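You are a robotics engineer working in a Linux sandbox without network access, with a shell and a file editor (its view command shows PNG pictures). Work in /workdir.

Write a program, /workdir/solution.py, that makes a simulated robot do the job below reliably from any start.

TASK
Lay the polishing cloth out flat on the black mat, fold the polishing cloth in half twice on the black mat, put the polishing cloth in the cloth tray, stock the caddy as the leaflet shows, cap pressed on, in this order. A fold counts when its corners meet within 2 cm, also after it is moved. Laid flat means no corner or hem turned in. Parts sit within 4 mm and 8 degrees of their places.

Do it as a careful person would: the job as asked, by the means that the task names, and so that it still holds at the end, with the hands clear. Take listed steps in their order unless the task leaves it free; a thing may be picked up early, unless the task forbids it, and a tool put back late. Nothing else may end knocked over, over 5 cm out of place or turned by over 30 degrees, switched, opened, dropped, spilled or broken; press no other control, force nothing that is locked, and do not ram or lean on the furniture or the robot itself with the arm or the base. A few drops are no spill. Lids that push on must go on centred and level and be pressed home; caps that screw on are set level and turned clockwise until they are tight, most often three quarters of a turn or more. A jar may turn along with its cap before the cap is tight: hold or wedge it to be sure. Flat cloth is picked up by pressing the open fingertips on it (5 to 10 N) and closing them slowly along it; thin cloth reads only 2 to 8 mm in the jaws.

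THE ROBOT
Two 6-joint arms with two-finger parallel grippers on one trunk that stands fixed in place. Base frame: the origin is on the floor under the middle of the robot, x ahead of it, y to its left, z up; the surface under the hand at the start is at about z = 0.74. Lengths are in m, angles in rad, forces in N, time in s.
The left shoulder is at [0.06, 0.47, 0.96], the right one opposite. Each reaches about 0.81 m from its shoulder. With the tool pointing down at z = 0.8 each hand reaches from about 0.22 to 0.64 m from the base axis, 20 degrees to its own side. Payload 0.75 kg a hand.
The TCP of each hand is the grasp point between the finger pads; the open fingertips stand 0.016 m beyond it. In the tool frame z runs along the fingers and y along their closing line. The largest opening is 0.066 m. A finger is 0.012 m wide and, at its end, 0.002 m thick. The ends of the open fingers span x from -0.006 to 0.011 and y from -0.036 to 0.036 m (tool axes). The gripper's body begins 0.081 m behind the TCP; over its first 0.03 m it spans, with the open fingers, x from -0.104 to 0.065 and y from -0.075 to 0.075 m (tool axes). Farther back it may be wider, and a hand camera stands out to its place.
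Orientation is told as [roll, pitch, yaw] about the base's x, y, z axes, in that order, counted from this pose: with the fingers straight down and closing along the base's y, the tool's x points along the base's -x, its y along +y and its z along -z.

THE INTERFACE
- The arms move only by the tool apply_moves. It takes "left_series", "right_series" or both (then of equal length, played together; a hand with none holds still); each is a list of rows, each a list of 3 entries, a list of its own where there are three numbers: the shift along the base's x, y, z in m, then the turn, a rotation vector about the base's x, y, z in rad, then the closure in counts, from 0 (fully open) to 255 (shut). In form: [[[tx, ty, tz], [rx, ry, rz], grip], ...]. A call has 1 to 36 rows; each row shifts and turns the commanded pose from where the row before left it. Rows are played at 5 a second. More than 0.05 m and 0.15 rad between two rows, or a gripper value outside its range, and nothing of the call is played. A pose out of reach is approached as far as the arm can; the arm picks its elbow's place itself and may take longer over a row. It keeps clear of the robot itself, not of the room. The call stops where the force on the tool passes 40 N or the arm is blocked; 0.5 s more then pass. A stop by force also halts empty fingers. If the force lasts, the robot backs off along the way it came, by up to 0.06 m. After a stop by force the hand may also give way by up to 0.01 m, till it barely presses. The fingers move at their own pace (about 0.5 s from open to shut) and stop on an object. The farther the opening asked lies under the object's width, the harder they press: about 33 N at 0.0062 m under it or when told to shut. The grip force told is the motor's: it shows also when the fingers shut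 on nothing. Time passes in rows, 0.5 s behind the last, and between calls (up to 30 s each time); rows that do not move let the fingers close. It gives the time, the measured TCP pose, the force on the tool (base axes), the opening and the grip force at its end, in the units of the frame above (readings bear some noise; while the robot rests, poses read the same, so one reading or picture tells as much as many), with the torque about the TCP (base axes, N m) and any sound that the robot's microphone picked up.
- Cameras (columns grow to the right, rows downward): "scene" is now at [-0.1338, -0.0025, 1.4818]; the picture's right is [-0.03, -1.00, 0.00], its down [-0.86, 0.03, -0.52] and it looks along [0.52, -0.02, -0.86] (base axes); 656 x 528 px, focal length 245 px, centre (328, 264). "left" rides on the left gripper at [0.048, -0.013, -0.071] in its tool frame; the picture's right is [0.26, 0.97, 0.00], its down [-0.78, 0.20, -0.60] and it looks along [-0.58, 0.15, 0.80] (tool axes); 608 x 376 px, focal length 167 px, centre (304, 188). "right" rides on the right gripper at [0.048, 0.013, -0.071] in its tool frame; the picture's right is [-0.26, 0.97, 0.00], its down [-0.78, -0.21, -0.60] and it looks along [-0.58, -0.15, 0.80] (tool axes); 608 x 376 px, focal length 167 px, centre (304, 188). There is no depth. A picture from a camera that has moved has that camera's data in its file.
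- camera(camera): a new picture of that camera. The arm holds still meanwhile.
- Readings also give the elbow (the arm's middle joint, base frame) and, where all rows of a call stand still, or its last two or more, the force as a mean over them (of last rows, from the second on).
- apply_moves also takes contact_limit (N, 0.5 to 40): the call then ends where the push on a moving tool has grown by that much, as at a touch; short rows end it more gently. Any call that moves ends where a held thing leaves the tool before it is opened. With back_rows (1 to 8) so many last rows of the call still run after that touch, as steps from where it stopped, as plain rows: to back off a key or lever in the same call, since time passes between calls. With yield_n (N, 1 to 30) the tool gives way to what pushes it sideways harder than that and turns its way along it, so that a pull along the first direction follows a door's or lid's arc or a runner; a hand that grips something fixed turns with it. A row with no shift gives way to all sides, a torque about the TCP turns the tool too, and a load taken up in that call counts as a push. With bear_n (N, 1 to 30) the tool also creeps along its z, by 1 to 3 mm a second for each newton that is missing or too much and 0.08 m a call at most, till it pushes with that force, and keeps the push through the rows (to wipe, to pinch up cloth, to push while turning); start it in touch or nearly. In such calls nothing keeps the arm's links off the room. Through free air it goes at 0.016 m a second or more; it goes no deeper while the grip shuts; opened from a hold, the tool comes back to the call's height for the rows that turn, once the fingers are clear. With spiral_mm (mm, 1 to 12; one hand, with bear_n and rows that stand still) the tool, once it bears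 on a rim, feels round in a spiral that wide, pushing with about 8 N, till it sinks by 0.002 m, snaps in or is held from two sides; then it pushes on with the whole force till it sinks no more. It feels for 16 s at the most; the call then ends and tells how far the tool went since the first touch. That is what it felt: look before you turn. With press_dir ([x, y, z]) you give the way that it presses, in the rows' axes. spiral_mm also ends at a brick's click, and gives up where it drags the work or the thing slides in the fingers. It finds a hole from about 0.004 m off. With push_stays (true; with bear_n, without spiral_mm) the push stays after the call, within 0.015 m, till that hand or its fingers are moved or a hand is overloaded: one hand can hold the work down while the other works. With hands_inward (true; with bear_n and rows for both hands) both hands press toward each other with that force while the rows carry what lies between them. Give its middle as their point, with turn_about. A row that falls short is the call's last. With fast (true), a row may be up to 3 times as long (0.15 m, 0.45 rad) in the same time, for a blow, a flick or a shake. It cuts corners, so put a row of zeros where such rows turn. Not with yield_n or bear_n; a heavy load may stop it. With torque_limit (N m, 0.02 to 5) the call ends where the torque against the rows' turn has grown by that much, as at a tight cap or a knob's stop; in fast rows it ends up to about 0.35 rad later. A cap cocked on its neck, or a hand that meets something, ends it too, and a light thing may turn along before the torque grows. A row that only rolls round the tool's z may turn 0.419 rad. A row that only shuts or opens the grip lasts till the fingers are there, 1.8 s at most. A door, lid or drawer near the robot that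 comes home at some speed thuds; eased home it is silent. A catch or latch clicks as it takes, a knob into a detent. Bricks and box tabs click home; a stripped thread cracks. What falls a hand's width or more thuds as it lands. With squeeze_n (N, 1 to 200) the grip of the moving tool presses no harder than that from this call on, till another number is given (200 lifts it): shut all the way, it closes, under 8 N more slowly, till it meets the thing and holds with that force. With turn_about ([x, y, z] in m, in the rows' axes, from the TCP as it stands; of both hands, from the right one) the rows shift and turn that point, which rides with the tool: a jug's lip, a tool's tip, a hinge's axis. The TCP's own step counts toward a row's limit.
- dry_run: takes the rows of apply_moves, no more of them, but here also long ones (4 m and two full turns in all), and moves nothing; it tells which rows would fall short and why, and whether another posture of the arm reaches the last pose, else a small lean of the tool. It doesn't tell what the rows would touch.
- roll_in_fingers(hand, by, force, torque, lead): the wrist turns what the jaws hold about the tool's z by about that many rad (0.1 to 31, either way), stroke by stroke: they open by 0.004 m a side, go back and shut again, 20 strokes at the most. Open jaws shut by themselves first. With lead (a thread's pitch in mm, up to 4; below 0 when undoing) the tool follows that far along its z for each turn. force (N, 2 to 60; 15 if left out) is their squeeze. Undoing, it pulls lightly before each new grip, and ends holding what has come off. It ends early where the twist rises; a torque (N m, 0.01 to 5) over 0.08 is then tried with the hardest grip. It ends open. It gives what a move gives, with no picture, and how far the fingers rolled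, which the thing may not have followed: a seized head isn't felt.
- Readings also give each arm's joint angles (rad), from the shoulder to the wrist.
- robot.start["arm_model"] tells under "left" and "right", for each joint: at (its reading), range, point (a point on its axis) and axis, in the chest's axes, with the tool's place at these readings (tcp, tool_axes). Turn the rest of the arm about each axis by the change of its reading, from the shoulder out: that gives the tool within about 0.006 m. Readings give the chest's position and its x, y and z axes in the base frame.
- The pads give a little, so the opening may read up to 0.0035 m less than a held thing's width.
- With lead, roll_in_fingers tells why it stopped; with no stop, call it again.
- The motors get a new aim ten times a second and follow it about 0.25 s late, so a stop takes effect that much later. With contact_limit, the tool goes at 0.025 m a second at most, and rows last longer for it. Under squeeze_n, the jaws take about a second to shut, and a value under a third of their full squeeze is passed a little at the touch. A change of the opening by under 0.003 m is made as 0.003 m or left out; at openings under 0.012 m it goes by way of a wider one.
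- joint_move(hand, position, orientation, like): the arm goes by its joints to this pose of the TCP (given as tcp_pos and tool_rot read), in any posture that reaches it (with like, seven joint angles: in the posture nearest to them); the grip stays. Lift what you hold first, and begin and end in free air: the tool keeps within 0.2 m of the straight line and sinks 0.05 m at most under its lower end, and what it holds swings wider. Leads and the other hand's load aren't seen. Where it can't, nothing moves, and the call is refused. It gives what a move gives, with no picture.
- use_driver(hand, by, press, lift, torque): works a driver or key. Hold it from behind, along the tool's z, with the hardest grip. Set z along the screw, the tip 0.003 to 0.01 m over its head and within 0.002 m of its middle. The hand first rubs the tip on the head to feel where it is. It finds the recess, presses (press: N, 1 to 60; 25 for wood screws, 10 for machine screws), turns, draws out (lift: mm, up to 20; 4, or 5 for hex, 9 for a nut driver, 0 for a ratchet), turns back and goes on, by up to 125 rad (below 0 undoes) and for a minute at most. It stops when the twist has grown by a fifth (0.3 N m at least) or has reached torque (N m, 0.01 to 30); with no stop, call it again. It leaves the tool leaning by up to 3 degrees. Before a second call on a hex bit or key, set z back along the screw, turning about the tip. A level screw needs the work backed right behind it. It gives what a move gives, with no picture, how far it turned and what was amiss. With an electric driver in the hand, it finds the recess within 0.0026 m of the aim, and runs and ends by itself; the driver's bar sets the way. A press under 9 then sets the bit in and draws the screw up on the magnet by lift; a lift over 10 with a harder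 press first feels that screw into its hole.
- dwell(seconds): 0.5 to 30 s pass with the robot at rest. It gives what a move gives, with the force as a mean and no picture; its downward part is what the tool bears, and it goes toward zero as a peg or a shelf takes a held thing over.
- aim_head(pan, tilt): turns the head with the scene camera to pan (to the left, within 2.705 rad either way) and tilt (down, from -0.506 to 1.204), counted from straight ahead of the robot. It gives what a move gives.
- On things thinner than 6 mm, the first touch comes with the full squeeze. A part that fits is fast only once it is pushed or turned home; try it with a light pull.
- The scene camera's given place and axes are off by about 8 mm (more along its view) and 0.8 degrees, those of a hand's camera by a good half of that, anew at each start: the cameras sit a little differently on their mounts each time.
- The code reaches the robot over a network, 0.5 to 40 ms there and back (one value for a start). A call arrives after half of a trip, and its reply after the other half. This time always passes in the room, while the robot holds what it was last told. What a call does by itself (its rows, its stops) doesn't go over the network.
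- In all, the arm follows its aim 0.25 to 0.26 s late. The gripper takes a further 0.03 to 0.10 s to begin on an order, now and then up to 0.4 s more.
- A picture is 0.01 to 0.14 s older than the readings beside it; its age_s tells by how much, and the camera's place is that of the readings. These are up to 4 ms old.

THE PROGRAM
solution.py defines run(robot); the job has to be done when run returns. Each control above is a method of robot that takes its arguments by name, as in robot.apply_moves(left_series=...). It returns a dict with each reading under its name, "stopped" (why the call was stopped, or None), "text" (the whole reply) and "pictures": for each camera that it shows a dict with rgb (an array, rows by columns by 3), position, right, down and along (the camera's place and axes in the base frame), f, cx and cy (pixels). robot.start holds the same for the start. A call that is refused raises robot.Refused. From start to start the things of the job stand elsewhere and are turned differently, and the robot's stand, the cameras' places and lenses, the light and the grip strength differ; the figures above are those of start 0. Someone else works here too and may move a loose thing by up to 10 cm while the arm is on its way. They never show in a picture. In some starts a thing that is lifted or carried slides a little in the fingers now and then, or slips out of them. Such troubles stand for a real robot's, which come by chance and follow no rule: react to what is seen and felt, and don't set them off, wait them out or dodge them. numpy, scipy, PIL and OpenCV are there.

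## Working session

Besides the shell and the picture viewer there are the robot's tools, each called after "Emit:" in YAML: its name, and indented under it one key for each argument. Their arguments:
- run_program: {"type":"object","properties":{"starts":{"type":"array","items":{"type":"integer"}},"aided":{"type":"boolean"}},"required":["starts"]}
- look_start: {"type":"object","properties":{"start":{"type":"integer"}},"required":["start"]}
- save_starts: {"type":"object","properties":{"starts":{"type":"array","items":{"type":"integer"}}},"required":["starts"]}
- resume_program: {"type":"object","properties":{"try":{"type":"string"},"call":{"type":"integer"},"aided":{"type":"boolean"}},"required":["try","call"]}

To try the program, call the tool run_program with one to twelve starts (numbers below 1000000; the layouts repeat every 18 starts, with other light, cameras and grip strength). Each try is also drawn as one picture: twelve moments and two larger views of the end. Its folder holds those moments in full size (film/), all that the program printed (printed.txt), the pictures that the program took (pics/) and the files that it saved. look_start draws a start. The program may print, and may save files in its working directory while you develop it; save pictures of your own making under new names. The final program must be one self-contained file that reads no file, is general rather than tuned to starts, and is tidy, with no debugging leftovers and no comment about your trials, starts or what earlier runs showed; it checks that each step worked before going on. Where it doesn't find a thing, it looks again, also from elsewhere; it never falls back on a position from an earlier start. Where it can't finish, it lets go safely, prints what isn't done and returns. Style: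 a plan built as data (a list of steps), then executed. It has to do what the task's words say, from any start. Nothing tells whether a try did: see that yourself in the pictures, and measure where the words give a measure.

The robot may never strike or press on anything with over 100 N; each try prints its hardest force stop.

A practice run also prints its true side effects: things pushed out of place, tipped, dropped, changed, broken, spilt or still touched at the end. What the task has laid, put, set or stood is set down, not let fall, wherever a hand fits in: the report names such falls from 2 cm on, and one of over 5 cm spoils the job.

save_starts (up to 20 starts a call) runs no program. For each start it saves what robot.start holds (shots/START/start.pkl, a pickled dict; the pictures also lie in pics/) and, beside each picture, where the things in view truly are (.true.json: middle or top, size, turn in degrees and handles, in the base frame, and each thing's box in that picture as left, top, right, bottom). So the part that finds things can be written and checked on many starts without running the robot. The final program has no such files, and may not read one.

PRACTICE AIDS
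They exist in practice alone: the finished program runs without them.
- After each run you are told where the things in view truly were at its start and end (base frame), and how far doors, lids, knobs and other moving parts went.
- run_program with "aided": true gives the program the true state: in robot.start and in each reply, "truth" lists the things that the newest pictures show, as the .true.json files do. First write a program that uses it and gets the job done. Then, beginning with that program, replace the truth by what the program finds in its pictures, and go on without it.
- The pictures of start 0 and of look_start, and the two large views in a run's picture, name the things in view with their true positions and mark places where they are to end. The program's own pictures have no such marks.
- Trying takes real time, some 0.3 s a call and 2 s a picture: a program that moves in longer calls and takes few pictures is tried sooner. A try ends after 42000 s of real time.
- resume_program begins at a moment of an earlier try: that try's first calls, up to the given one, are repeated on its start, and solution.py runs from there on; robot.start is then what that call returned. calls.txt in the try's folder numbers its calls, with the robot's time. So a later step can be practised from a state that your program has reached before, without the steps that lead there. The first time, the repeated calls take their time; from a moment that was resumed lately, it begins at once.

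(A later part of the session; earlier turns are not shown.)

```bash
cd /workdir; cat dev/src/00_base.py dev/src/10_arm.py
```

```text
"""Fold the polishing cloth, put it in its tray and stock the cleaning caddy."""
import itertools
from dataclasses import dataclass
from operator import itemgetter

import cv2
import numpy as np
from scipy import ndimage
from scipy.optimize import least_squares
from scipy.spatial.transform import Rotation

TABLE = 0.74
MAT_TOP = TABLE + 0.002
MAT_SIDE = 0.42
UP = np.array([0.0, 0.0, 1.0])
HANDS = ("left", "right")
first_item = itemgetter(0)


class Failed(Exception):
    """A step that did not work."""


# ---------------------------------------------------------------- geometry

def rot_z(a):
    c, s = np.cos(a), np.sin(a)
    return np.array([[c, -s, 0.0], [s, c, 0.0], [0.0, 0.0, 1.0]])


def rot_y(a):
    c, s = np.cos(a), np.sin(a)
    return np.array([[c, 0.0, s], [0.0, 1.0, 0.0], [-s, 0.0, c]])


def turn(vector):
    return cv2.Rodrigues(np.asarray(vector, float))[0]


def turn_vector(matrix):
    return Rotation.from_matrix(matrix).as_rotvec()


def unit(v):
    v = np.asarray(v, float)
    return v / max(np.linalg.norm(v), 1e-12)


def wrap(a):
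    return (a + np.pi) % (2 * np.pi) - np.pi


def bearing(v):
    return np.arctan2(v[1], v[0])


def heading(a):
    return np.array([np.cos(a), np.sin(a), 0.0])


def quarters(yaw):
    """The four ways of a square turned by `yaw`: back, right, ahead, left."""
    return np.array([heading(yaw + k * np.pi / 2) for k in (2, 3, 0, 1)])


def at_height(p, z):
    return np.array([p[0], p[1], z])


def apart(a, b):
    """Level distance of two places."""
    return float(np.hypot(a[0] - b[0], a[1] - b[1]))


FINGERS_DOWN = np.diag([-1.0, 1.0, -1.0])


def tool_axes(yaw, lean=0.0):
    """Fingers closing level, across the way `yaw`, and leaning that way by `lean`."""
    return rot_z(yaw) @ rot_y(-lean) @ FINGERS_DOWN


# ---------------------------------------------------------------- arms

UPPER_ARM = np.array([0.05955, 0.0, 0.3])
FOREARM = 0.3
HAND_LENGTH = 0.1997
JOINT_LOW = np.array([-3.0, -1.75, 0.36, -3.0, -1.75, -2.98])
JOINT_HIGH = np.array([3.0, 1.19, 3.04, 3.0, 2.12, 2.98])
JOINT_PLAY = np.array([2.0, 8.5, 6.0, 1.0, 2.0, 3.5]) * 1e-3
JOINT_STIFFNESS = np.array([90.0, 205.0, 265.0, 45.0, 105.0, 20.0])
ARM_ERROR_SPREAD = np.r_[[0.008] * 3, [0.006] * 2, 0.015, 0.008, 0.008, [0.04] * 3,
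                         [0.006] * 3, [0.006] * 3]
NO_ERROR = np.zeros(len(ARM_ERROR_SPREAD))
OPENING = 0.066
FINGERTIP = np.array([0.0035, 0.0, 0.016])
# The hand as balls in the tool's frame: x, y, z, radius. A finger's y counts from its pad.
FINGER_BALLS = np.array([[0.003, 0.001, 0.011, 0.005], [0.003, 0.004, -0.002, 0.007],
                         [0.002, 0.008, -0.020, 0.011], [0.0, 0.013, -0.042, 0.018],
                         [0.0, 0.016, -0.066, 0.022]])
HAND_BALLS = np.array([[0.0, 0.048, -0.100, 0.030], [0.0, -0.048, -0.100, 0.030],
                       [0.0, 0.0, -0.105, 0.038], [0.052, 0.0, -0.078, 0.022],
                       [-0.050, 0.0, -0.135, 0.030], [-0.095, 0.012, -0.125, 0.032],
                       [-0.095, -0.012, -0.125, 0.032], [0.0, 0.0, -0.150, 0.040]])


def read_axes(angles):
    return Rotation.from_euler("xyz", angles).as_matrix() @ FINGERS_DOWN


def picture_axes(picture):
    u, _, v = np.linalg.svd(np.stack([picture["right"], picture["down"], picture["along"]], 1))
    return u @ v


class Arm:
    """Kinematics of one arm. `error` holds the shoulder's shift and tilt, the joints'
    offsets and the shift and turn of the camera's mount."""

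    def __init__(self, name, start):
        self.name = name
        self.side = 1 if name == "left" else -1
        self.shoulder = np.add(start["chest position"], start["arm_model"][name]["point"][1])
        self.error = NO_ERROR
        self.lead = np.zeros(6)
        self.push = np.zeros(6)
        self.grip = 0
        self.read(start)
        picture = start["pictures"][name]
        place, axes = self.forward(self.joints, NO_ERROR)
        self.mount = axes.T @ (picture["position"] - place), axes.T @ picture_axes(picture)

    def read(self, reply):
        q, s = reply[self.name + "_joint angles"], -self.side
        self.joints = self.refine(np.array([s * q[0], q[1], q[3], s * q[4], q[5], s * q[6]]),
                                  reply[self.name + "_tcp_pos"],
                                  read_axes(reply[self.name + "_tool_rot"]))
        self.width = reply[self.name + "_width"]
        self.force = np.array(reply[self.name + "_contact_force"])

    def refine(self, joints, place, axes):
        """Coarse joint readings, sharpened by the pose read with them."""
        def miss(q):
            p, r = self.forward(q, NO_ERROR)
            return np.r_[p - place, 0.2 * turn_vector(r @ axes.T)]
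        now = miss(joints)
        slope = np.stack([(miss(joints + d) - now) / 1e-5 for d in 1e-5 * np.eye(6)], 1)
        return joints - np.linalg.solve(slope.T @ slope + 1e-3 * np.eye(6), slope.T @ now)

    def chain(self, joints, error=None):
        """Elbow, wrist and the tool's axes."""
        e = self.error if error is None else error
        q = joints + e[5:11]
        waist = turn([e[3], e[4], 0.0]) @ rot_z(q[0])
        elbow = self.shoulder + e[:3] + waist @ rot_y(q[1]) @ UPPER_ARM
        forearm = waist @ rot_y(q[1] + q[2])
        axes = forearm @ rot_z(q[3]) @ rot_y(q[4]) @ rot_z(q[5])
        return elbow, elbow + FOREARM * forearm[:, 2], axes

    def forward(self, joints, error=None):
        _, wrist, axes = self.chain(joints, error)
        return wrist + HAND_LENGTH * axes[:, 2], axes

    def camera_pose(self, joints, error=None):
        e = self.error if error is None else error
        place, axes = self.forward(joints, e)
        return place + axes @ (self.mount[0] + e[11:14]), axes @ turn(e[14:17]) @ self.mount[1]

    def inverse(self, place, axes, near=None):
        """Joint readings for a true pose, the wrist unrolled or else nearest to `near`."""
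        e = self.error
        base = turn([e[3], e[4], 0.0])
        wrist = base.T @ (place - HAND_LENGTH * axes[:, 2] - self.shoulder - e[:3])
        upper, span = np.linalg.norm(UPPER_ARM), np.linalg.norm(wrist)
        cosine = (span ** 2 - upper ** 2 - FOREARM ** 2) / (2 * upper * FOREARM)
        if abs(cosine) >= 1:
            return None
        bend, crook = np.arccos(cosine), np.arctan2(UPPER_ARM[0], UPPER_ARM[2])
        waist = bearing(wrist)
        lift = (np.arctan2(np.hypot(wrist[0], wrist[1]), wrist[2]) - crook
                - np.arctan2(FOREARM * np.sin(bend), upper + FOREARM * cosine))
        m = (base @ rot_z(waist) @ rot_y(lift + bend + crook)).T @ axes
        roll, pitch = np.arctan2(m[1, 2], m[0, 2]), np.arccos(np.clip(m[2, 2], -1, 1))
        options = []
        for r, p in ((roll, pitch), (wrap(roll + np.pi), -pitch)):
            rest = (rot_z(r) @ rot_y(p)).T @ m
            options.append(np.array([waist, lift, bend + crook, r, p, bearing(rest[:, 0])]) - e[5:11])
        best = min(options, key=lambda q: abs(q[3] - (0.0 if near is None else near[3])))
        return best if (best > JOINT_LOW).all() and (best < JOINT_HIGH).all() else None

    @property
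    def pose(self):
        return self.forward(self.joints)

    @property
    def place(self):
        return self.pose[0]

    @property
    def tip(self):
        place, axes = self.pose
        return place + axes @ FINGERTIP

    def give(self, force, offset):
        """How far the soft joints give when the tool's point `offset` pushes with `force`."""
        poses = [self.forward(self.joints + d) for d in np.r_[np.zeros((1, 6)), 1e-5 * np.eye(6)]]
        points = np.array([place + axes @ offset for place, axes in poses])
        return (points[1:] - points[0]) @ force / 1e-5 / JOINT_STIFFNESS

    def balls(self, joints, width):
        """Middles and radii of balls that fill the fingers, the hand and the forearm."""
        elbow, wrist, axes = self.chain(joints)
        finger = FINGER_BALLS + [0.0, width / 2, 0.0, 0.0]
        hand = np.r_[finger, finger * [1, -1, 1, 1], HAND_BALLS]
        middles = wrist + (hand[:, :3] + [0.0, 0.0, HAND_LENGTH]) @ axes.T
        return np.r_[middles, np.linspace(wrist, elbow, 6)], np.r_[hand[:, 3], [0.05] * 6]

    def outward(self, place):
        return bearing(np.asarray(place)[:2] - self.shoulder[:2])

    def strain(self, pose):
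        """Grows as a pose nears full stretch, a straight wrist or a joint's end."""
        q = self.inverse(*pose)
        if q is None or q[2] < 0.42:
            return np.inf
        return (4 * max(0.0, 0.75 - q[2]) + 4 * max(0.0, 0.4 - q[4]) + 0.2 * abs(q[3])
                + max(0.0, abs(q[5]) - 2.2))

    def within_reach(self, point, axes, offset=FINGERTIP):
        """The pose with the tool's point `offset` at `point`, leaning outward if it has to."""
        hinge = np.cross(heading(self.outward(point)), UP)
        for elbow, lean in itertools.product((0.55, 0.4), np.arange(0.0, 1.0, 0.03)):
            leaning = turn(lean * hinge) @ axes
            joints = self.inverse(point - leaning @ offset, leaning)
            if joints is not None and joints[2] > elbow:
                return point - leaning @ offset, leaning
        raise Failed(f"a place is out of the {self.name} arm's reach")


def gap_between(a, b):
    """The least gap of two sets of balls."""
    return float((np.linalg.norm(a[0][:, None] - b[0], axis=2) - a[1][:, None] - b[1]).min())


def closure(width):
    return int(round(np.clip(255 * (1 - width / OPENING), 0, 255)))


def blend(a, b, share):
    return a[0] + share * (b[0] - a[0]), turn(share * turn_vector(b[1] @ a[1].T)) @ a[1]


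def steps_between(a, b, pace):
    """Rows needed from one pose to the next at `pace` metres a row."""
    spin = np.linalg.norm(turn_vector(b[1] @ a[1].T))
    return max(np.linalg.norm(b[0] - a[0]) / pace, spin / min(0.11, 6 * pace))


class Rig:
    """The robot, moved in true poses."""

    def __init__(self, robot):
        self.robot = robot
        self.arms = {name: Arm(name, robot.start) for name in HANDS}
        self.left, self.right = self.arms["left"], self.arms["right"]
        self.scene_error = np.zeros(6)
        self.snaps = 0

    def call(self, control, **arguments):
        try:
            reply = getattr(self.robot, control)(**arguments)
        except self.robot.Refused as refusal:
            raise Failed(f"the robot refused a move ({refusal})") from None
        self.snaps += "snap" in reply["text"].partition("heard:")[2].partition("\n")[0]
        for arm in self.arms.values():
            arm.read(reply)
            if reply["stopped"]:
                arm.push, arm.lead = np.zeros(6), np.zeros(6)
        return reply

    def rows(self, arm, path):
        """Rows along a joint path, led by the joints' friction."""
        rows, before = [], arm.joints
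        aim = arm.forward(before + arm.lead, NO_ERROR)
        for joints in path:
            arm.lead = np.clip(arm.lead + 8 * (joints - before), -JOINT_PLAY, JOINT_PLAY)
            place, axes = arm.forward(joints + arm.lead, NO_ERROR)
            shift, spin = place - aim[0], turn_vector(axes @ aim[1].T)
            share = min(1.0, 0.0495 / (np.linalg.norm(shift) + 1e-9),
                        0.148 / (np.linalg.norm(spin) + 1e-9))
            rows.append([(share * shift).tolist(), (share * spin).tolist(), arm.grip])
            aim, before = (aim[0] + share * shift, turn(share * spin) @ aim[1]), joints
        return rows

    def play(self, paths, **options):
        """Runs joint paths of equal length; tells why they were stopped, if they were."""
        series = {arm.name + "_series": self.rows(arm, path) for arm, path in paths.items()}
        for first in range(0, len(next(iter(series.values()))), 36):
            part = {name: rows[first:first + 36] for name, rows in series.items()}
            stopped = self.call("apply_moves", **part, **options)["stopped"]
            if stopped:
                return stopped
        return None

    def follow(self, routes, pace=0.025, **options):
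        """Straight lines through each arm's poses, the arms keeping in step."""
        poses = {arm: [arm.pose] + list(route) for arm, route in routes.items()}
        paths = {arm: [arm.joints] for arm in routes}
        for leg in range(len(next(iter(routes.values())))):
            count = max(steps_between(p[leg], p[leg + 1], pace) for p in poses.values())
            count = max(1, int(np.ceil(count - 0.05)))
            for (arm, p), k in itertools.product(poses.items(), range(1, count + 1)):
                joints = arm.inverse(*blend(p[leg], p[leg + 1], k / count), near=paths[arm][-1])
                if joints is None and k == count:
                    raise Failed(f"a place is out of the {arm.name} arm's reach")
                paths[arm].append(paths[arm][-1] if joints is None else joints)
        return self.play({arm: path[1:] for arm, path in paths.items()}, **options)

    def settle(self, goals, within=0.001, tries=4):
        """Corrects what the soft joints have left undone."""
        for _ in range(tries):
            off = {arm: [goal] for arm, goal in goals.items()
                   if steps_between(arm.pose, goal, within) > 1}
            if not off or self.follow(off):
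                break

    def swing(self, goals, pace=0.04):
        """Goes by the joints, through free air."""
        ends = {arm: arm.inverse(*goal) for arm, goal in goals.items()}
        if any(end is None for end in ends.values()):
            raise Failed("a place is out of reach")
        plain = {arm: end for arm, end in ends.items() if min(arm.joints[4], end[4]) > 0.12}
        count = 1
        for arm, end in plain.items():
            poses = [arm.forward(q) for q in np.linspace(arm.joints, end, 9)]
            longest = max(steps_between(a, b, pace) for a, b in zip(poses, poses[1:]))
            count = max(count, int(np.ceil(8 * longest)))
        if plain and self.play({arm: np.linspace(arm.joints, end, count + 1)[1:] for arm, end in plain.items()}):
            raise Failed("a hand was stopped on its way")
        for arm, end in ends.items():
            if arm not in plain or np.abs(arm.joints - end).max() > 0.3:
                self.take_posture(arm, end)

    def take_posture(self, arm, joints):
        place, axes = arm.forward(joints, NO_ERROR)
        q, s, before = joints.tolist(), -arm.side, arm.joints
        self.call("joint_move", hand=arm.name, position=place.tolist(),
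                  orientation=Rotation.from_matrix(axes @ FINGERS_DOWN).as_euler("xyz").tolist(),
                  like=[s * q[0], q[1], 0.0, q[2], s * q[3], q[4], s * q[5]])
        arm.lead = JOINT_PLAY * np.sign(joints - before)
        if np.linalg.norm(arm.place - arm.forward(joints)[0]) > 0.04:
            raise Failed(f"the {arm.name} arm did not arrive")

    def stand(self, closures, **options):
        """Rows that only work the fingers."""
        series = {}
        for arm, values in closures.items():
            series[arm.name + "_series"] = [[[0, 0, 0], [0, 0, 0], int(v)] for v in values]
            arm.grip = int(values[-1])
        return self.call("apply_moves", **series, **options)

    def bear(self, forces, offset=FINGERTIP):
        """Aims the joints so far beyond where they are that the tools push straight, without drift."""
        series = {}
        for arm, force in forces.items():
            push = arm.give(force, offset)
            old, new = (arm.forward(arm.joints + q, NO_ERROR) for q in (arm.push, push))
            count = int(np.ceil(steps_between(old, new, 0.006))) + 1
            row = [((new[0] - old[0]) / count).tolist(), (turn_vector(new[1] @ old[1].T) / count).tolist(), arm.grip]
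            series[arm], arm.push = [row] * count, push
        length = max(map(len, series.values())) + 2
        return self.call("apply_moves", **{
            arm.name + "_series": rows + [[[0, 0, 0], [0, 0, 0], arm.grip]] * (length - len(rows))
            for arm, rows in series.items()})["stopped"]

    def press(self, arms, force, offset=FINGERTIP):
        """Comes down from just above a surface till each tool bears on it with about `force`."""
        asked = dict.fromkeys(arms, 0.0)
        missing = dict.fromkeys(arms, force + 2.0)
        for _ in range(6):
            asked = {arm: asked[arm] + missing[arm] for arm in missing}
            if self.bear({arm: -value * UP for arm, value in asked.items()}, offset):
                raise Failed("a hand struck something")
            missing = {arm: force - arm.force[2] for arm in asked if abs(force - arm.force[2]) > 0.2 * force}
            if not missing:
                break

    def ease(self, arms):
        self.bear({arm: np.zeros(3) for arm in arms})

    def nudge(self, shifts, closures=None, rows=2):
        """Shifts the commanded poses, whatever the hands touch, while the fingers go to `closures`."""
        series = {}
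        for arm, shift in shifts.items():
            last = arm.grip if closures is None else closures
            grips, arm.grip = np.linspace(arm.grip, last, rows + 1)[1:], last
            series[arm.name + "_series"] = [[(shift / rows).tolist(), [0, 0, 0], int(g)] for g in grips]
        return self.call("apply_moves", **series)["stopped"]

    def open_to(self, arms, width):
        self.stand({arm: [closure(width)] * 2 for arm in arms})

    def look(self, arm=None):
        """A picture from a hand's camera, or else from the head's."""
        name = arm.name if arm else "scene"
        picture = self.robot.camera(camera=name)["pictures"][name]
        return View(self, arm, picture)
```

```bash
cd /workdir; cat dev/src/25_survey.py dev/src/30_see.py dev/src/40_cloth.py
```

```text
# ---------------------------------------------------------------- the job's state

CLEAR_HEIGHT = TABLE + 0.15
# For the left hand, mirrored for the right: x, y, z, yaw from outward, lean, spin.
SURVEY_POSES = (
    (0.36, 0.16, 0.98, -0.1, -0.25, 0.0),
    (0.33, 0.15, 0.93, -0.2, 0.35, 1.0),
    (0.44, 0.13, 0.93, 0.5, 0.10, 2.1),
    (0.53, 0.17, 0.95, -0.7, 0.30, 0.6),
    (0.55, 0.30, 0.94, 0.1, 0.00, -0.9),
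    (0.47, 0.20, 0.92, -0.1, 0.45, -2.1),
    (0.38, 0.33, 0.95, -0.8, 0.20, -0.3),
    (0.30, 0.22, 0.96, 0.6, 0.15, -0.7),
)


class Job:
    """The rig and what is known of the room and the things."""

    def __init__(self, robot):
        self.rig = Rig(robot)
        self.room = self.tray = self.caddy = self.leaflet = None
        self.parts, self.stocked = {}, []
        self.cap_pressed = False

    def rest_pose(self, arm):
        return np.array([0.2, arm.side * 0.44, 1.03]), tool_axes(-arm.side * 0.2)

    def off_wall(self, pose):
        """The pose, moved so far from the side wall that the hand can turn."""
        return np.maximum(pose[0], [-np.inf, self.room.right + 0.17, -np.inf]) if self.room else pose[0], pose[1]

    def lift(self, *arms):
        """Takes the fingertips straight up, above all that stands on the table, and away from the wall."""
        high = {arm: arm.within_reach(at_height(arm.tip, CLEAR_HEIGHT), arm.pose[1])
                for arm in arms if arm.tip[2] < CLEAR_HEIGHT - 0.018}
        if high:
            self.rig.follow({arm: [pose, self.off_wall(pose)] for arm, pose in high.items()}, 0.035)

    def approach(self, arm, pose):
        """Brings an empty hand over the table, and straight down to a pose."""
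        above = at_height(pose[0], max(pose[0][2], CLEAR_HEIGHT + 0.01)), pose[1]
        self.park(*(other for other in self.rig.arms.values() if other is not arm))
        self.lift(arm)
        self.rig.swing({arm: self.off_wall(above)})
        if self.rig.follow({arm: [above, pose]}):
            raise Failed("a hand struck something")

    def look_from(self, arm, pose):
        self.approach(arm, pose)
        self.rig.call("dwell", seconds=0.5)
        return self.rig.look(arm)

    def park(self, *arms):
        """Takes the hands out of the head's view of the table."""
        arms = arms or self.rig.arms.values()
        away = [arm for arm in arms if np.linalg.norm(arm.place - self.rest_pose(arm)[0]) > 0.04]
        if away:
            self.lift(*away)
            self.rig.swing({arm: self.rest_pose(arm) for arm in away})

    def overview(self):
        self.park()
        return self.rig.look()


def survey(job):
    """Calibrates cameras and arms on the edges of the mat and the table."""
    rig = job.rig
    rig.call("aim_head", pan=0.0, tilt=0.95)
    scene = job.overview()
    room = rough_room(scene)
    room, _ = adjust(rig, room, [scene], [table_outline(scene)], (10, 6, 4))
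    taken = {arm: [] for arm in rig.arms.values()}
    for x, y, z, yaw, lean, spin in SURVEY_POSES:
        goals = {}
        for arm in taken:
            place = np.array([x, arm.side * y, z])
            axes = tool_axes(arm.outward(place) + arm.side * yaw, lean) @ rot_z(arm.side * spin)
            goals[arm] = place, axes
        rig.swing(goals)
        rig.call("dwell", seconds=0.5)
        for arm, views in taken.items():
            views.append(rig.look(arm))
    views, outlines = [scene], [table_outline(scene)]
    for own in taken.values():
        hidden = finger_shadow(own)
        views += own
        outlines += [table_outline(view, hidden) for view in own]
    job.room, shares = adjust(rig, room, views, outlines, (30, 25, 20, 14, 10, 6, 4, 3, 2, 2, 1.5))
    if min(shares.values()) < 0.25:
        raise Failed("the pictures of the mat and the table do not agree")


# ---------------------------------------------------------------- seeing the things

TRAY_SIDE = 0.22
TRAY_FLOOR = TABLE + 0.004
TRAY_RIM = TABLE + 0.024


class Plan:
    """A picture redrawn as seen from above, on one level."""

    def __init__(self, view, z, low, high, step=0.001):
        self.low, self.step, self.z = np.asarray(low, float)[:2], step, z
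        xs, ys = (np.arange(low[k], high[k], step) for k in (0, 1))
        self.places = np.dstack(np.meshgrid(xs, ys, [z], indexing="ij"))
        pixels = view.pixels(self.places).astype(np.float32)
        self.seen = view.shows(pixels) & ((self.places - view.place) @ view.axes[:, 2] > 0.01)
        self.rgb = cv2.remap(view.rgb, pixels, None, cv2.INTER_CUBIC).astype(np.float32)
        self.rgb[~self.seen] = 0

    def outline(self, mask):
        contours, _ = cv2.findContours(mask.astype(np.uint8), cv2.RETR_EXTERNAL, cv2.CHAIN_APPROX_NONE)
        contour = max(contours, key=cv2.contourArea)[:, 0, ::-1]
        return np.c_[self.low + self.step * contour, np.full(len(contour), self.z)]

    def at(self, image, points):
        cells = (np.asarray(points)[..., :2] - self.low) / self.step
        return ndimage.map_coordinates(image.astype(np.float32), np.moveaxis(cells, -1, 0), order=1)


def table_plan(view, room, z, step=0.001):
    return Plan(view, z, (room.near - 0.01, room.right), (room.far - 0.12, room.left + 0.08), step)


def blobs(mask, least):
    """The mask's connected parts of at least `least` pixels, largest first."""
    count, labels, stats, _ = cv2.connectedComponentsWithStats(mask.astype(np.uint8))
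    order = sorted(range(1, count), key=lambda k: -stats[k, 4])
    return [labels == k for k in order if stats[k, 4] >= least]


def is_yellow(c):
    r, g, b = c[..., 0], c[..., 1], c[..., 2]
    return (g > 0.64 * r) & (g < 1.08 * r) & (b < 0.47 * g) & (r > 40)


def is_white(c):
    return (c[..., 2] > 0.55 * c[..., 0]) & (c[..., 1] < 1.08 * c[..., 0]) & (c[..., 1] > 0.78 * c[..., 0]) & (c[..., 1] > 95)


def box_around(points):
    """The least rectangle round level points: middle, yaw of its first side, and sides."""
    (x, y), sides, angle = cv2.minAreaRect((points[:, :2] * 1000).astype(np.float32))
    return np.array([x / 1000, y / 1000, points[0, 2]]), np.radians(angle), np.array(sides) / 1000


@dataclass
class Tip:
    """A corner of the cloth's outline, the ways of its two edges, and how unlike a hem's corner it is."""
    place: np.ndarray
    ways: list
    doubt: float
    blunt: float


class Cloth:
    """The cloth's outline from above. Its corners run near left, near right, far right, far left."""

    def __init__(self, view, room, z=MAT_TOP + 0.001):
        self.plan = plan = table_plan(view, room, z)
        parts = blobs(is_yellow(plan.rgb), 4000)
        if not parts:
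            raise Failed("the cloth is not in view")
        tint = np.minimum(plan.rgb[..., 0], plan.rgb[..., 1]) - plan.rgb[..., 2]
        rim = cv2.dilate(parts[0].astype(np.uint8), np.ones((5, 5))) > 0
        core = cv2.erode(parts[0].astype(np.uint8), np.ones((7, 7))) > 0
        self.mask = ndimage.binary_fill_holes(blobs(core | rim & (tint > 0.48 * np.median(tint[parts[0]])), 1)[0])
        self.outline = plan.outline(self.mask)
        self.area = self.mask.sum() * plan.step ** 2
        self.middle = plan.places[self.mask].mean(0)
        self.centre, yaw, sides = box_around(self.outline)
        quarter = int(np.round(yaw / (np.pi / 2)))
        self.yaw, self.sides = yaw - quarter * np.pi / 2, np.roll(sides, quarter)
        self.ahead, self.leftward = heading(self.yaw), heading(self.yaw + np.pi / 2)
        self.depth = ndimage.distance_transform_edt(self.mask) * plan.step
        if self.area < min(OPEN_AREA, 0.85 * sides.prod()):
            self.yaw = room.mat_yaw
        diagonals = quarters(self.yaw) + np.roll(quarters(self.yaw), 1, 0)
        self.corners = np.array([self.outline[np.argmax(self.outline @ d)] + 0.001 * d for d in diagonals])

    @property
    def is_flat(self):
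        """All four corners are out, and no hem is turned in."""
        edges = np.roll(self.corners, -1, 0) - self.corners
        lengths = np.linalg.norm(edges, axis=1)
        inside = np.abs(np.cross(self.outline[:, None] - self.corners, edges)[..., 2] / lengths).min(1)
        square = [tip.place for tip in self.tips() if tip.doubt < 1.6]
        return (lengths.min() > 0.285 and self.area > 0.086 and inside.max() < 0.016
                and all(any(apart(corner, place) < 0.01 for place in square) for corner in self.corners))

    def tips(self):
        """Points of the outline that look like a corner of the hem."""
        smooth = ndimage.gaussian_filter1d(self.outline, 1.5, axis=0, mode="wrap")
        run = np.r_[0.0, np.cumsum(np.linalg.norm(np.diff(smooth, axis=0), axis=1))]
        ring = np.stack([np.interp(np.arange(0.0, run[-1], 0.001), run, c) for c in smooth.T], 1)
        back, on = np.roll(ring, 24, 0) - ring, np.roll(ring, -24, 0) - ring
        sense = np.sign(np.cross(ring, np.roll(ring, -1, 0))[:, 2].sum())
        angles = np.arctan2(sense * np.cross(on, back)[:, 2], (on * back).sum(1)) % (2 * np.pi)
        tips = []
        for k in np.nonzero((angles == ndimage.minimum_filter1d(angles, 41, mode="wrap")) & (angles < 2.25))[0]:
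            legs = [ring[(k + side * np.arange(7, 38)) % len(ring)] for side in (-1, 1)]
            ways = [unit(leg[-8:].mean(0) - leg[:8].mean(0)) for leg in legs]
            bent = sum(np.std(np.cross(leg, way)[:, 2]) for leg, way in zip(legs, ways))
            doubt = abs(np.arccos(np.clip(ways[0] @ ways[1], -1, 1)) - np.pi / 2) / 0.35 + bent / 0.002
            steps = np.linalg.lstsq(np.c_[ways[0], -ways[1]], legs[1].mean(0) - legs[0].mean(0), rcond=None)[0]
            blunt = np.linalg.norm(ring - legs[0].mean(0) - steps[0] * ways[0], axis=1).min()
            tips.append(Tip(ring[k] - 0.002 * unit(ways[0] + ways[1]), ways, doubt, blunt))
        return tips

    def free_mat(self, room, beyond=0.0):
        """For each place of the plan, how far it is from the mat's edge and from other things."""
        plan = self.plan
        inside = room.mat_margin(plan.places) > 0
        bare = inside & ~ndimage.binary_dilation(self.mask, iterations=5)
        bright = plan.rgb.max(-1)
        things = ndimage.binary_opening(bare & (bright > 1.9 * np.percentile(bright[bare], 30)), iterations=3)
        things |= ndimage.binary_opening(~inside & ~self.mask & is_white(plan.rgb), iterations=3)
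        return ndimage.distance_transform_edt((room.mat_margin(plan.places) > -beyond) & ~things) * plan.step

    def rim(self, start, way):
        """Where a line from a point in the cloth leaves it."""
        line = start + np.arange(0.0, 0.45, 0.001)[:, None] * way
        return line[np.nonzero(self.plan.at(self.mask, line) > 0.5)[0].max(initial=0)]




def find_tray(view, room):
    """The tray's middle on its floor, and its yaw."""
    plan = Plan(view, TRAY_RIM, (room.near - 0.01, room.right + 0.01), (0.7, room.mat[1]), 0.002)
    white = ndimage.binary_fill_holes(ndimage.binary_closing(is_white(plan.rgb), iterations=2))
    for part in blobs(cv2.morphologyEx(white.astype(np.uint8), cv2.MORPH_OPEN, np.ones((21, 21))), 8000):
        middle, yaw, sides = box_around(plan.outline(part))
        if np.abs(sides - TRAY_SIDE).max() < 0.03:
            return at_height(middle, TRAY_FLOOR), (yaw + np.pi / 4) % (np.pi / 2) - np.pi / 4
    raise Failed("the tray is not in view")
# ---------------------------------------------------------------- handling the cloth

CLOTH_SIDE = 0.30
CLOTH_IN_JAWS = 0.0009
PINCH_OPENING = 0.048
PINCH_FORCE = 8.0
DRAG_REACH = 0.69
STROKE_REACH = 0.71
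FRONT = 0.29
OPEN_AREA = 0.07


@dataclass
class Hold:
    """A pinch: its place, the tool's yaw and lean, and what it costs the arm."""
    arm: Arm
    point: np.ndarray
    yaw: float
    lean: float
    cost: float = 0.0

    def pose(self, height=0.0):
        axes = tool_axes(self.yaw, self.lean)
        return self.point + height * UP - axes @ FINGERTIP, axes

    def balls(self):
        return self.arm.balls(self.arm.inverse(*self.pose()), PINCH_OPENING)


def surface_under(room, point):
    return at_height(point, MAT_TOP if room.mat_margin(point) > -0.02 else TABLE)


def holds_at(arm, point, across, twist=0.0):
    """The ways to pinch at a point with the jaws closing about along `across`, best first."""
    holds = []
    for side, off, lean in itertools.product((-1, 1), np.unique([-twist, -twist / 2, 0.0, twist / 2, twist]),
                                             np.arange(-0.7, 0.75, 0.1)):
        hold = Hold(arm, point, bearing(across) + side * np.pi / 2 + off, lean)
        hold.cost = (max(arm.strain(hold.pose(h)) for h in (0.0, 0.03)) + 2 * abs(lean) + 2 * abs(off)
                     + 0.1 * abs(wrap(hold.yaw - arm.outward(point))))
        if np.isfinite(hold.cost):
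            holds.append(hold)
    return sorted(holds, key=lambda hold: hold.cost)


def hold_pair(lefts, rights):
    """The best two pinches that keep the hands apart, with their cost."""
    shapes = {id(hold): hold.balls() for hold in lefts[:40] + rights[:40]}
    for pair in sorted(itertools.product(lefts[:40], rights[:40]), key=lambda p: p[0].cost + p[1].cost):
        if gap_between(*(shapes[id(hold)] for hold in pair)) > 0.02:
            return list(pair), pair[0].cost + pair[1].cost
    return None, np.inf


def pinch(rig, holds, opening=PINCH_OPENING):
    """Presses the open fingertips on the cloth and gathers it between them."""
    for attempt in range(3):
        empty = [hold for hold in holds if attempt == 0 or hold.arm.width < CLOTH_IN_JAWS]
        for hold in empty:
            hold.arm.grip = closure(opening + 0.006 * attempt)
        if attempt == 0:
            rig.swing({h.arm: h.arm.within_reach(h.point + 0.09 * UP, h.pose()[1]) for h in holds})
        else:
            rig.follow({h.arm: [h.pose(0.025)] for h in empty}, 0.008)
        low = {hold.arm: hold.pose(0.007) for hold in empty}
        rig.follow({arm: [pose] for arm, pose in low.items()}, 0.018)
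        rig.settle(low, 0.001, 3)
        rig.press(low, PINCH_FORCE + 2 * attempt)
        rig.nudge({arm: 0 * UP for arm in low}, 255, rows=7)
        rig.ease(low)
        if all(hold.arm.width > CLOTH_IN_JAWS for hold in holds):
            return
    rig.open_to([hold.arm for hold in holds], opening)
    raise Failed("the fingers did not pick the cloth up")


def carry(rig, routes, pace=0.018):
    """Takes the fingertips through their places and axes; the cloth must stay in the jaws."""
    for station in zip(*routes.values()):
        goals = {arm: [arm.within_reach(*pose)] for arm, pose in zip(routes, station)}
        for _ in range(3):
            stopped = rig.follow(goals, pace)
            if any(arm.width < CLOTH_IN_JAWS / 2 for arm in routes):
                raise Failed("the cloth slipped out of the fingers")
            if not stopped:
                break
            if "left the tool" not in stopped:
                raise Failed("a hand struck something")


def spread(rig, outward):
    """Lets go with the fingertips on the mat, so that they smooth the pinch out."""
    rig.press(outward, 5.0)
    rig.nudge({arm: way * PINCH_OPENING / 2 for arm, way in outward.items()}, closure(PINCH_OPENING), rows=5)
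    rig.ease(outward)


def tauten(rig, most):
    """Parts the hands till the cloth between them is taut; gives their span."""
    span = apart(rig.left.tip, rig.right.tip)
    while span < most:
        line = unit(at_height(rig.left.tip - rig.right.tip, 0.0))
        carry(rig, {arm: [(arm.tip + arm.side * 0.004 * line, arm.pose[1])] for arm in rig.arms.values()})
        before, span = span, apart(rig.left.tip, rig.right.tip)
        if span < before + 0.003 or (rig.right.force - rig.left.force) @ line > 2 * 6.0:
            break

    return span


def best_place(cloth, room, yaw):
    """Where on the mat the open cloth has most room."""
    free = cloth.free_mat(room)
    side = np.linspace(-1, 1, 31)
    border = np.r_[[(a, b, 0) for a in side for b in (-1, 1)], [(a, b, 0) for a in (-1, 1) for b in side]]
    border = border @ rot_z(yaw).T * CLOTH_SIDE / 2
    steps = np.arange(-0.06, 0.061, 0.005)
    places = room.mat + np.array([(x, y, 0.0) for x in steps for y in steps])
    clear = cloth.plan.at(free, places[:, None] + border).min(1)
    liked = room.mat + [-0.03, 0.0, 0.0]
    return places[np.argmax(np.minimum(clear, 0.03) - 0.1 * np.linalg.norm(places - liked, axis=1))]


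def drag(job, cloth, goal):
    """Draws the cloth by its leading hem, raised so that it clears the mat's edge."""
    rig, room = job.rig, job.room
    way = max(quarters(room.mat_yaw), key=lambda n: n @ (goal - cloth.middle))
    normal = max(quarters(cloth.yaw), key=lambda n: n @ way)
    point = surface_under(room, cloth.rim(cloth.middle, way) - 0.02 * normal)
    length = (goal - point) @ way + (0.0 if cloth.area > OPEN_AREA else CLOTH_SIDE / 2)
    options = []
    for arm in rig.arms.values():
        steps = [s for s in np.linspace(0, max(length, 0.05), 41) if apart(point + s * way, arm.shoulder) < DRAG_REACH]
        for hold in holds_at(arm, point, np.cross(UP, normal), 0.3)[:1] if steps else ():
            options.append((max(steps) - 0.02 * hold.cost, max(steps), hold))
    if not options:
        raise Failed("the cloth is out of reach")
    _, length, hold = max(options, key=lambda option: option[0])
    pinch(rig, [hold], 0.045)
    axes = tool_axes(hold.yaw)
    carry(rig, {hold.arm: [(at_height(point + share * length * way, MAT_TOP + height), axes)
                           for share, height in ((0.15, 0.03), (0.7, 0.03), (1.0, 0.01))]}, 0.02)
    spread(rig, {hold.arm: 0 * UP})


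def stroke_routes(lines, turned=0.0):
    """Each hand's poses along its line, turning with the cloth; None where they are out of reach
    or the hands would meet."""
    if any(apart(point, arm.shoulder) > STROKE_REACH for arm, line in lines.items() for point in line):
        return None
    for ends in itertools.product((0.0, 1.3, -1.3), repeat=2):
        stations = {arm: list(zip(line, np.linspace(end - turned, end, len(line))))
                    for end, (arm, line) in zip(ends, lines.items())}
        if any(abs(yaw) > 0.5 and point[0] < FRONT for own in stations.values() for point, yaw in own):
            continue
        try:
            routes = {arm: [arm.within_reach(point, tool_axes(yaw)) for point, yaw in own]
                      for arm, own in stations.items()}
        except Failed:
            continue
        shapes = [[arm.balls(arm.inverse(*pose), 0.0) for pose in route] for arm, route in routes.items()]
        if min(gap_between(a, b) for a, b in zip(*shapes)) > 0.02:
            return routes
    return None


def corner_strokes(job, cloth, goal):
    """Strokes that take the two corners that lag most toward their places round `goal`."""
    rig, room = job.rig, job.room
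    normals = quarters(room.mat_yaw)
    wanted = goal + (normals + np.roll(normals, 1, 0)) * CLOTH_SIDE / 2
    lags = [(wanted - cloth.corners)[[k, (k + 1) % 4]].mean(0) @ normals[k] for k in range(4)]
    partly_off = room.mat_margin(cloth.corners[[0, 3]]).min() < -0.02 and lags[1] > 0.03
    usable = cloth.plan.places[(cloth.depth > 0.011) & (cloth.free_mat(room, 0.02) > 0.028)]
    for k in [1] if partly_off else np.argsort(lags)[::-1][:2]:
        ends = [k, (k + 1) % 4]
        if not len(usable):
            break
        starts = np.array([at_height(usable[np.linalg.norm(usable - c, axis=1).argmin()], MAT_TOP)
                           for c in cloth.corners[ends]])
        offsets = (starts - cloth.corners[ends]) * [1, 1, 0]
        if np.linalg.norm(offsets, axis=1).max() > 0.08:
            continue
        goals = wanted[ends] + offsets @ rot_z(room.mat_yaw - cloth.yaw).T
        if partly_off:
            goals += min(0.0, (starts[0] - goals[0]) @ normals[2]) * normals[2]
        for share, arms in itertools.product(np.arange(1.0, 0.19, -0.05), itertools.permutations(rig.arms.values())):
            routes = stroke_routes({arm: np.linspace(a, a + share * (b - a), 4) for arm, a, b in zip(arms, starts, goals)})
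            if routes:

                return routes
    return None


def stroke(rig, routes, opening=0.004):
    """Presses the fingertips on the cloth and slides it with them."""
    for arm in routes:
        arm.grip = closure(opening)
    rig.swing({arm: arm.within_reach(place + axes @ FINGERTIP + 0.08 * UP, axes)
               for arm, ((place, axes), *_) in routes.items()})
    low = {arm: (route[0][0] + 0.008 * UP, route[0][1]) for arm, route in routes.items()}
    rig.follow({arm: [pose] for arm, pose in low.items()}, 0.018)
    rig.settle(low, 0.0015, 2)
    rig.press(routes, 5.0)
    heights = {arm: (arm.place - route[0][0])[2] * UP for arm, route in routes.items()}
    stopped = rig.follow({arm: [(place + heights[arm], axes) for place, axes in route[1:]]
                          for arm, route in routes.items()}, 0.012, bear_n=3, press_dir=[0, 0, -1])

    for arm in routes:
        arm.push = np.zeros(6)
    rig.nudge(dict.fromkeys(routes, 0.025 * UP))
    if stopped:
        raise Failed("a hand struck something")


def lay_flat(job):
    for attempt in range(10):
        cloth = Cloth(job.overview(), job.room)
        goal = best_place(cloth, job.room, job.room.mat_yaw)
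        on_mat = cloth.plan.at(cloth.free_mat(job.room), cloth.outline).min() > 0.006
        report(job, cloth, on_mat)
        if cloth.is_flat and on_mat and apart(cloth.centre, goal) < 0.02:
            return cloth
        try:
            if routes := corner_strokes(job, cloth, goal):
                stroke(job.rig, routes)
            else:
                drag(job, cloth, goal)
        except Failed as trouble:
            print("Laying the cloth out again:", trouble)
            let_cloth_go(job)
    raise Failed("the cloth does not lie flat")


def let_cloth_go(job):
    """Lowers whatever cloth is in the jaws to the mat, and opens them."""
    rig = job.rig
    holding = [arm for arm in rig.arms.values() if arm.grip == 255 and arm.width > CLOTH_IN_JAWS / 2]
    if holding:
        rig.follow({arm: [arm.within_reach(at_height(arm.tip + [0.05, 0, 0], MAT_TOP + 0.025), arm.pose[1])]
                    for arm in holding}, 0.02)
    rig.open_to(rig.arms.values(), PINCH_OPENING)
```

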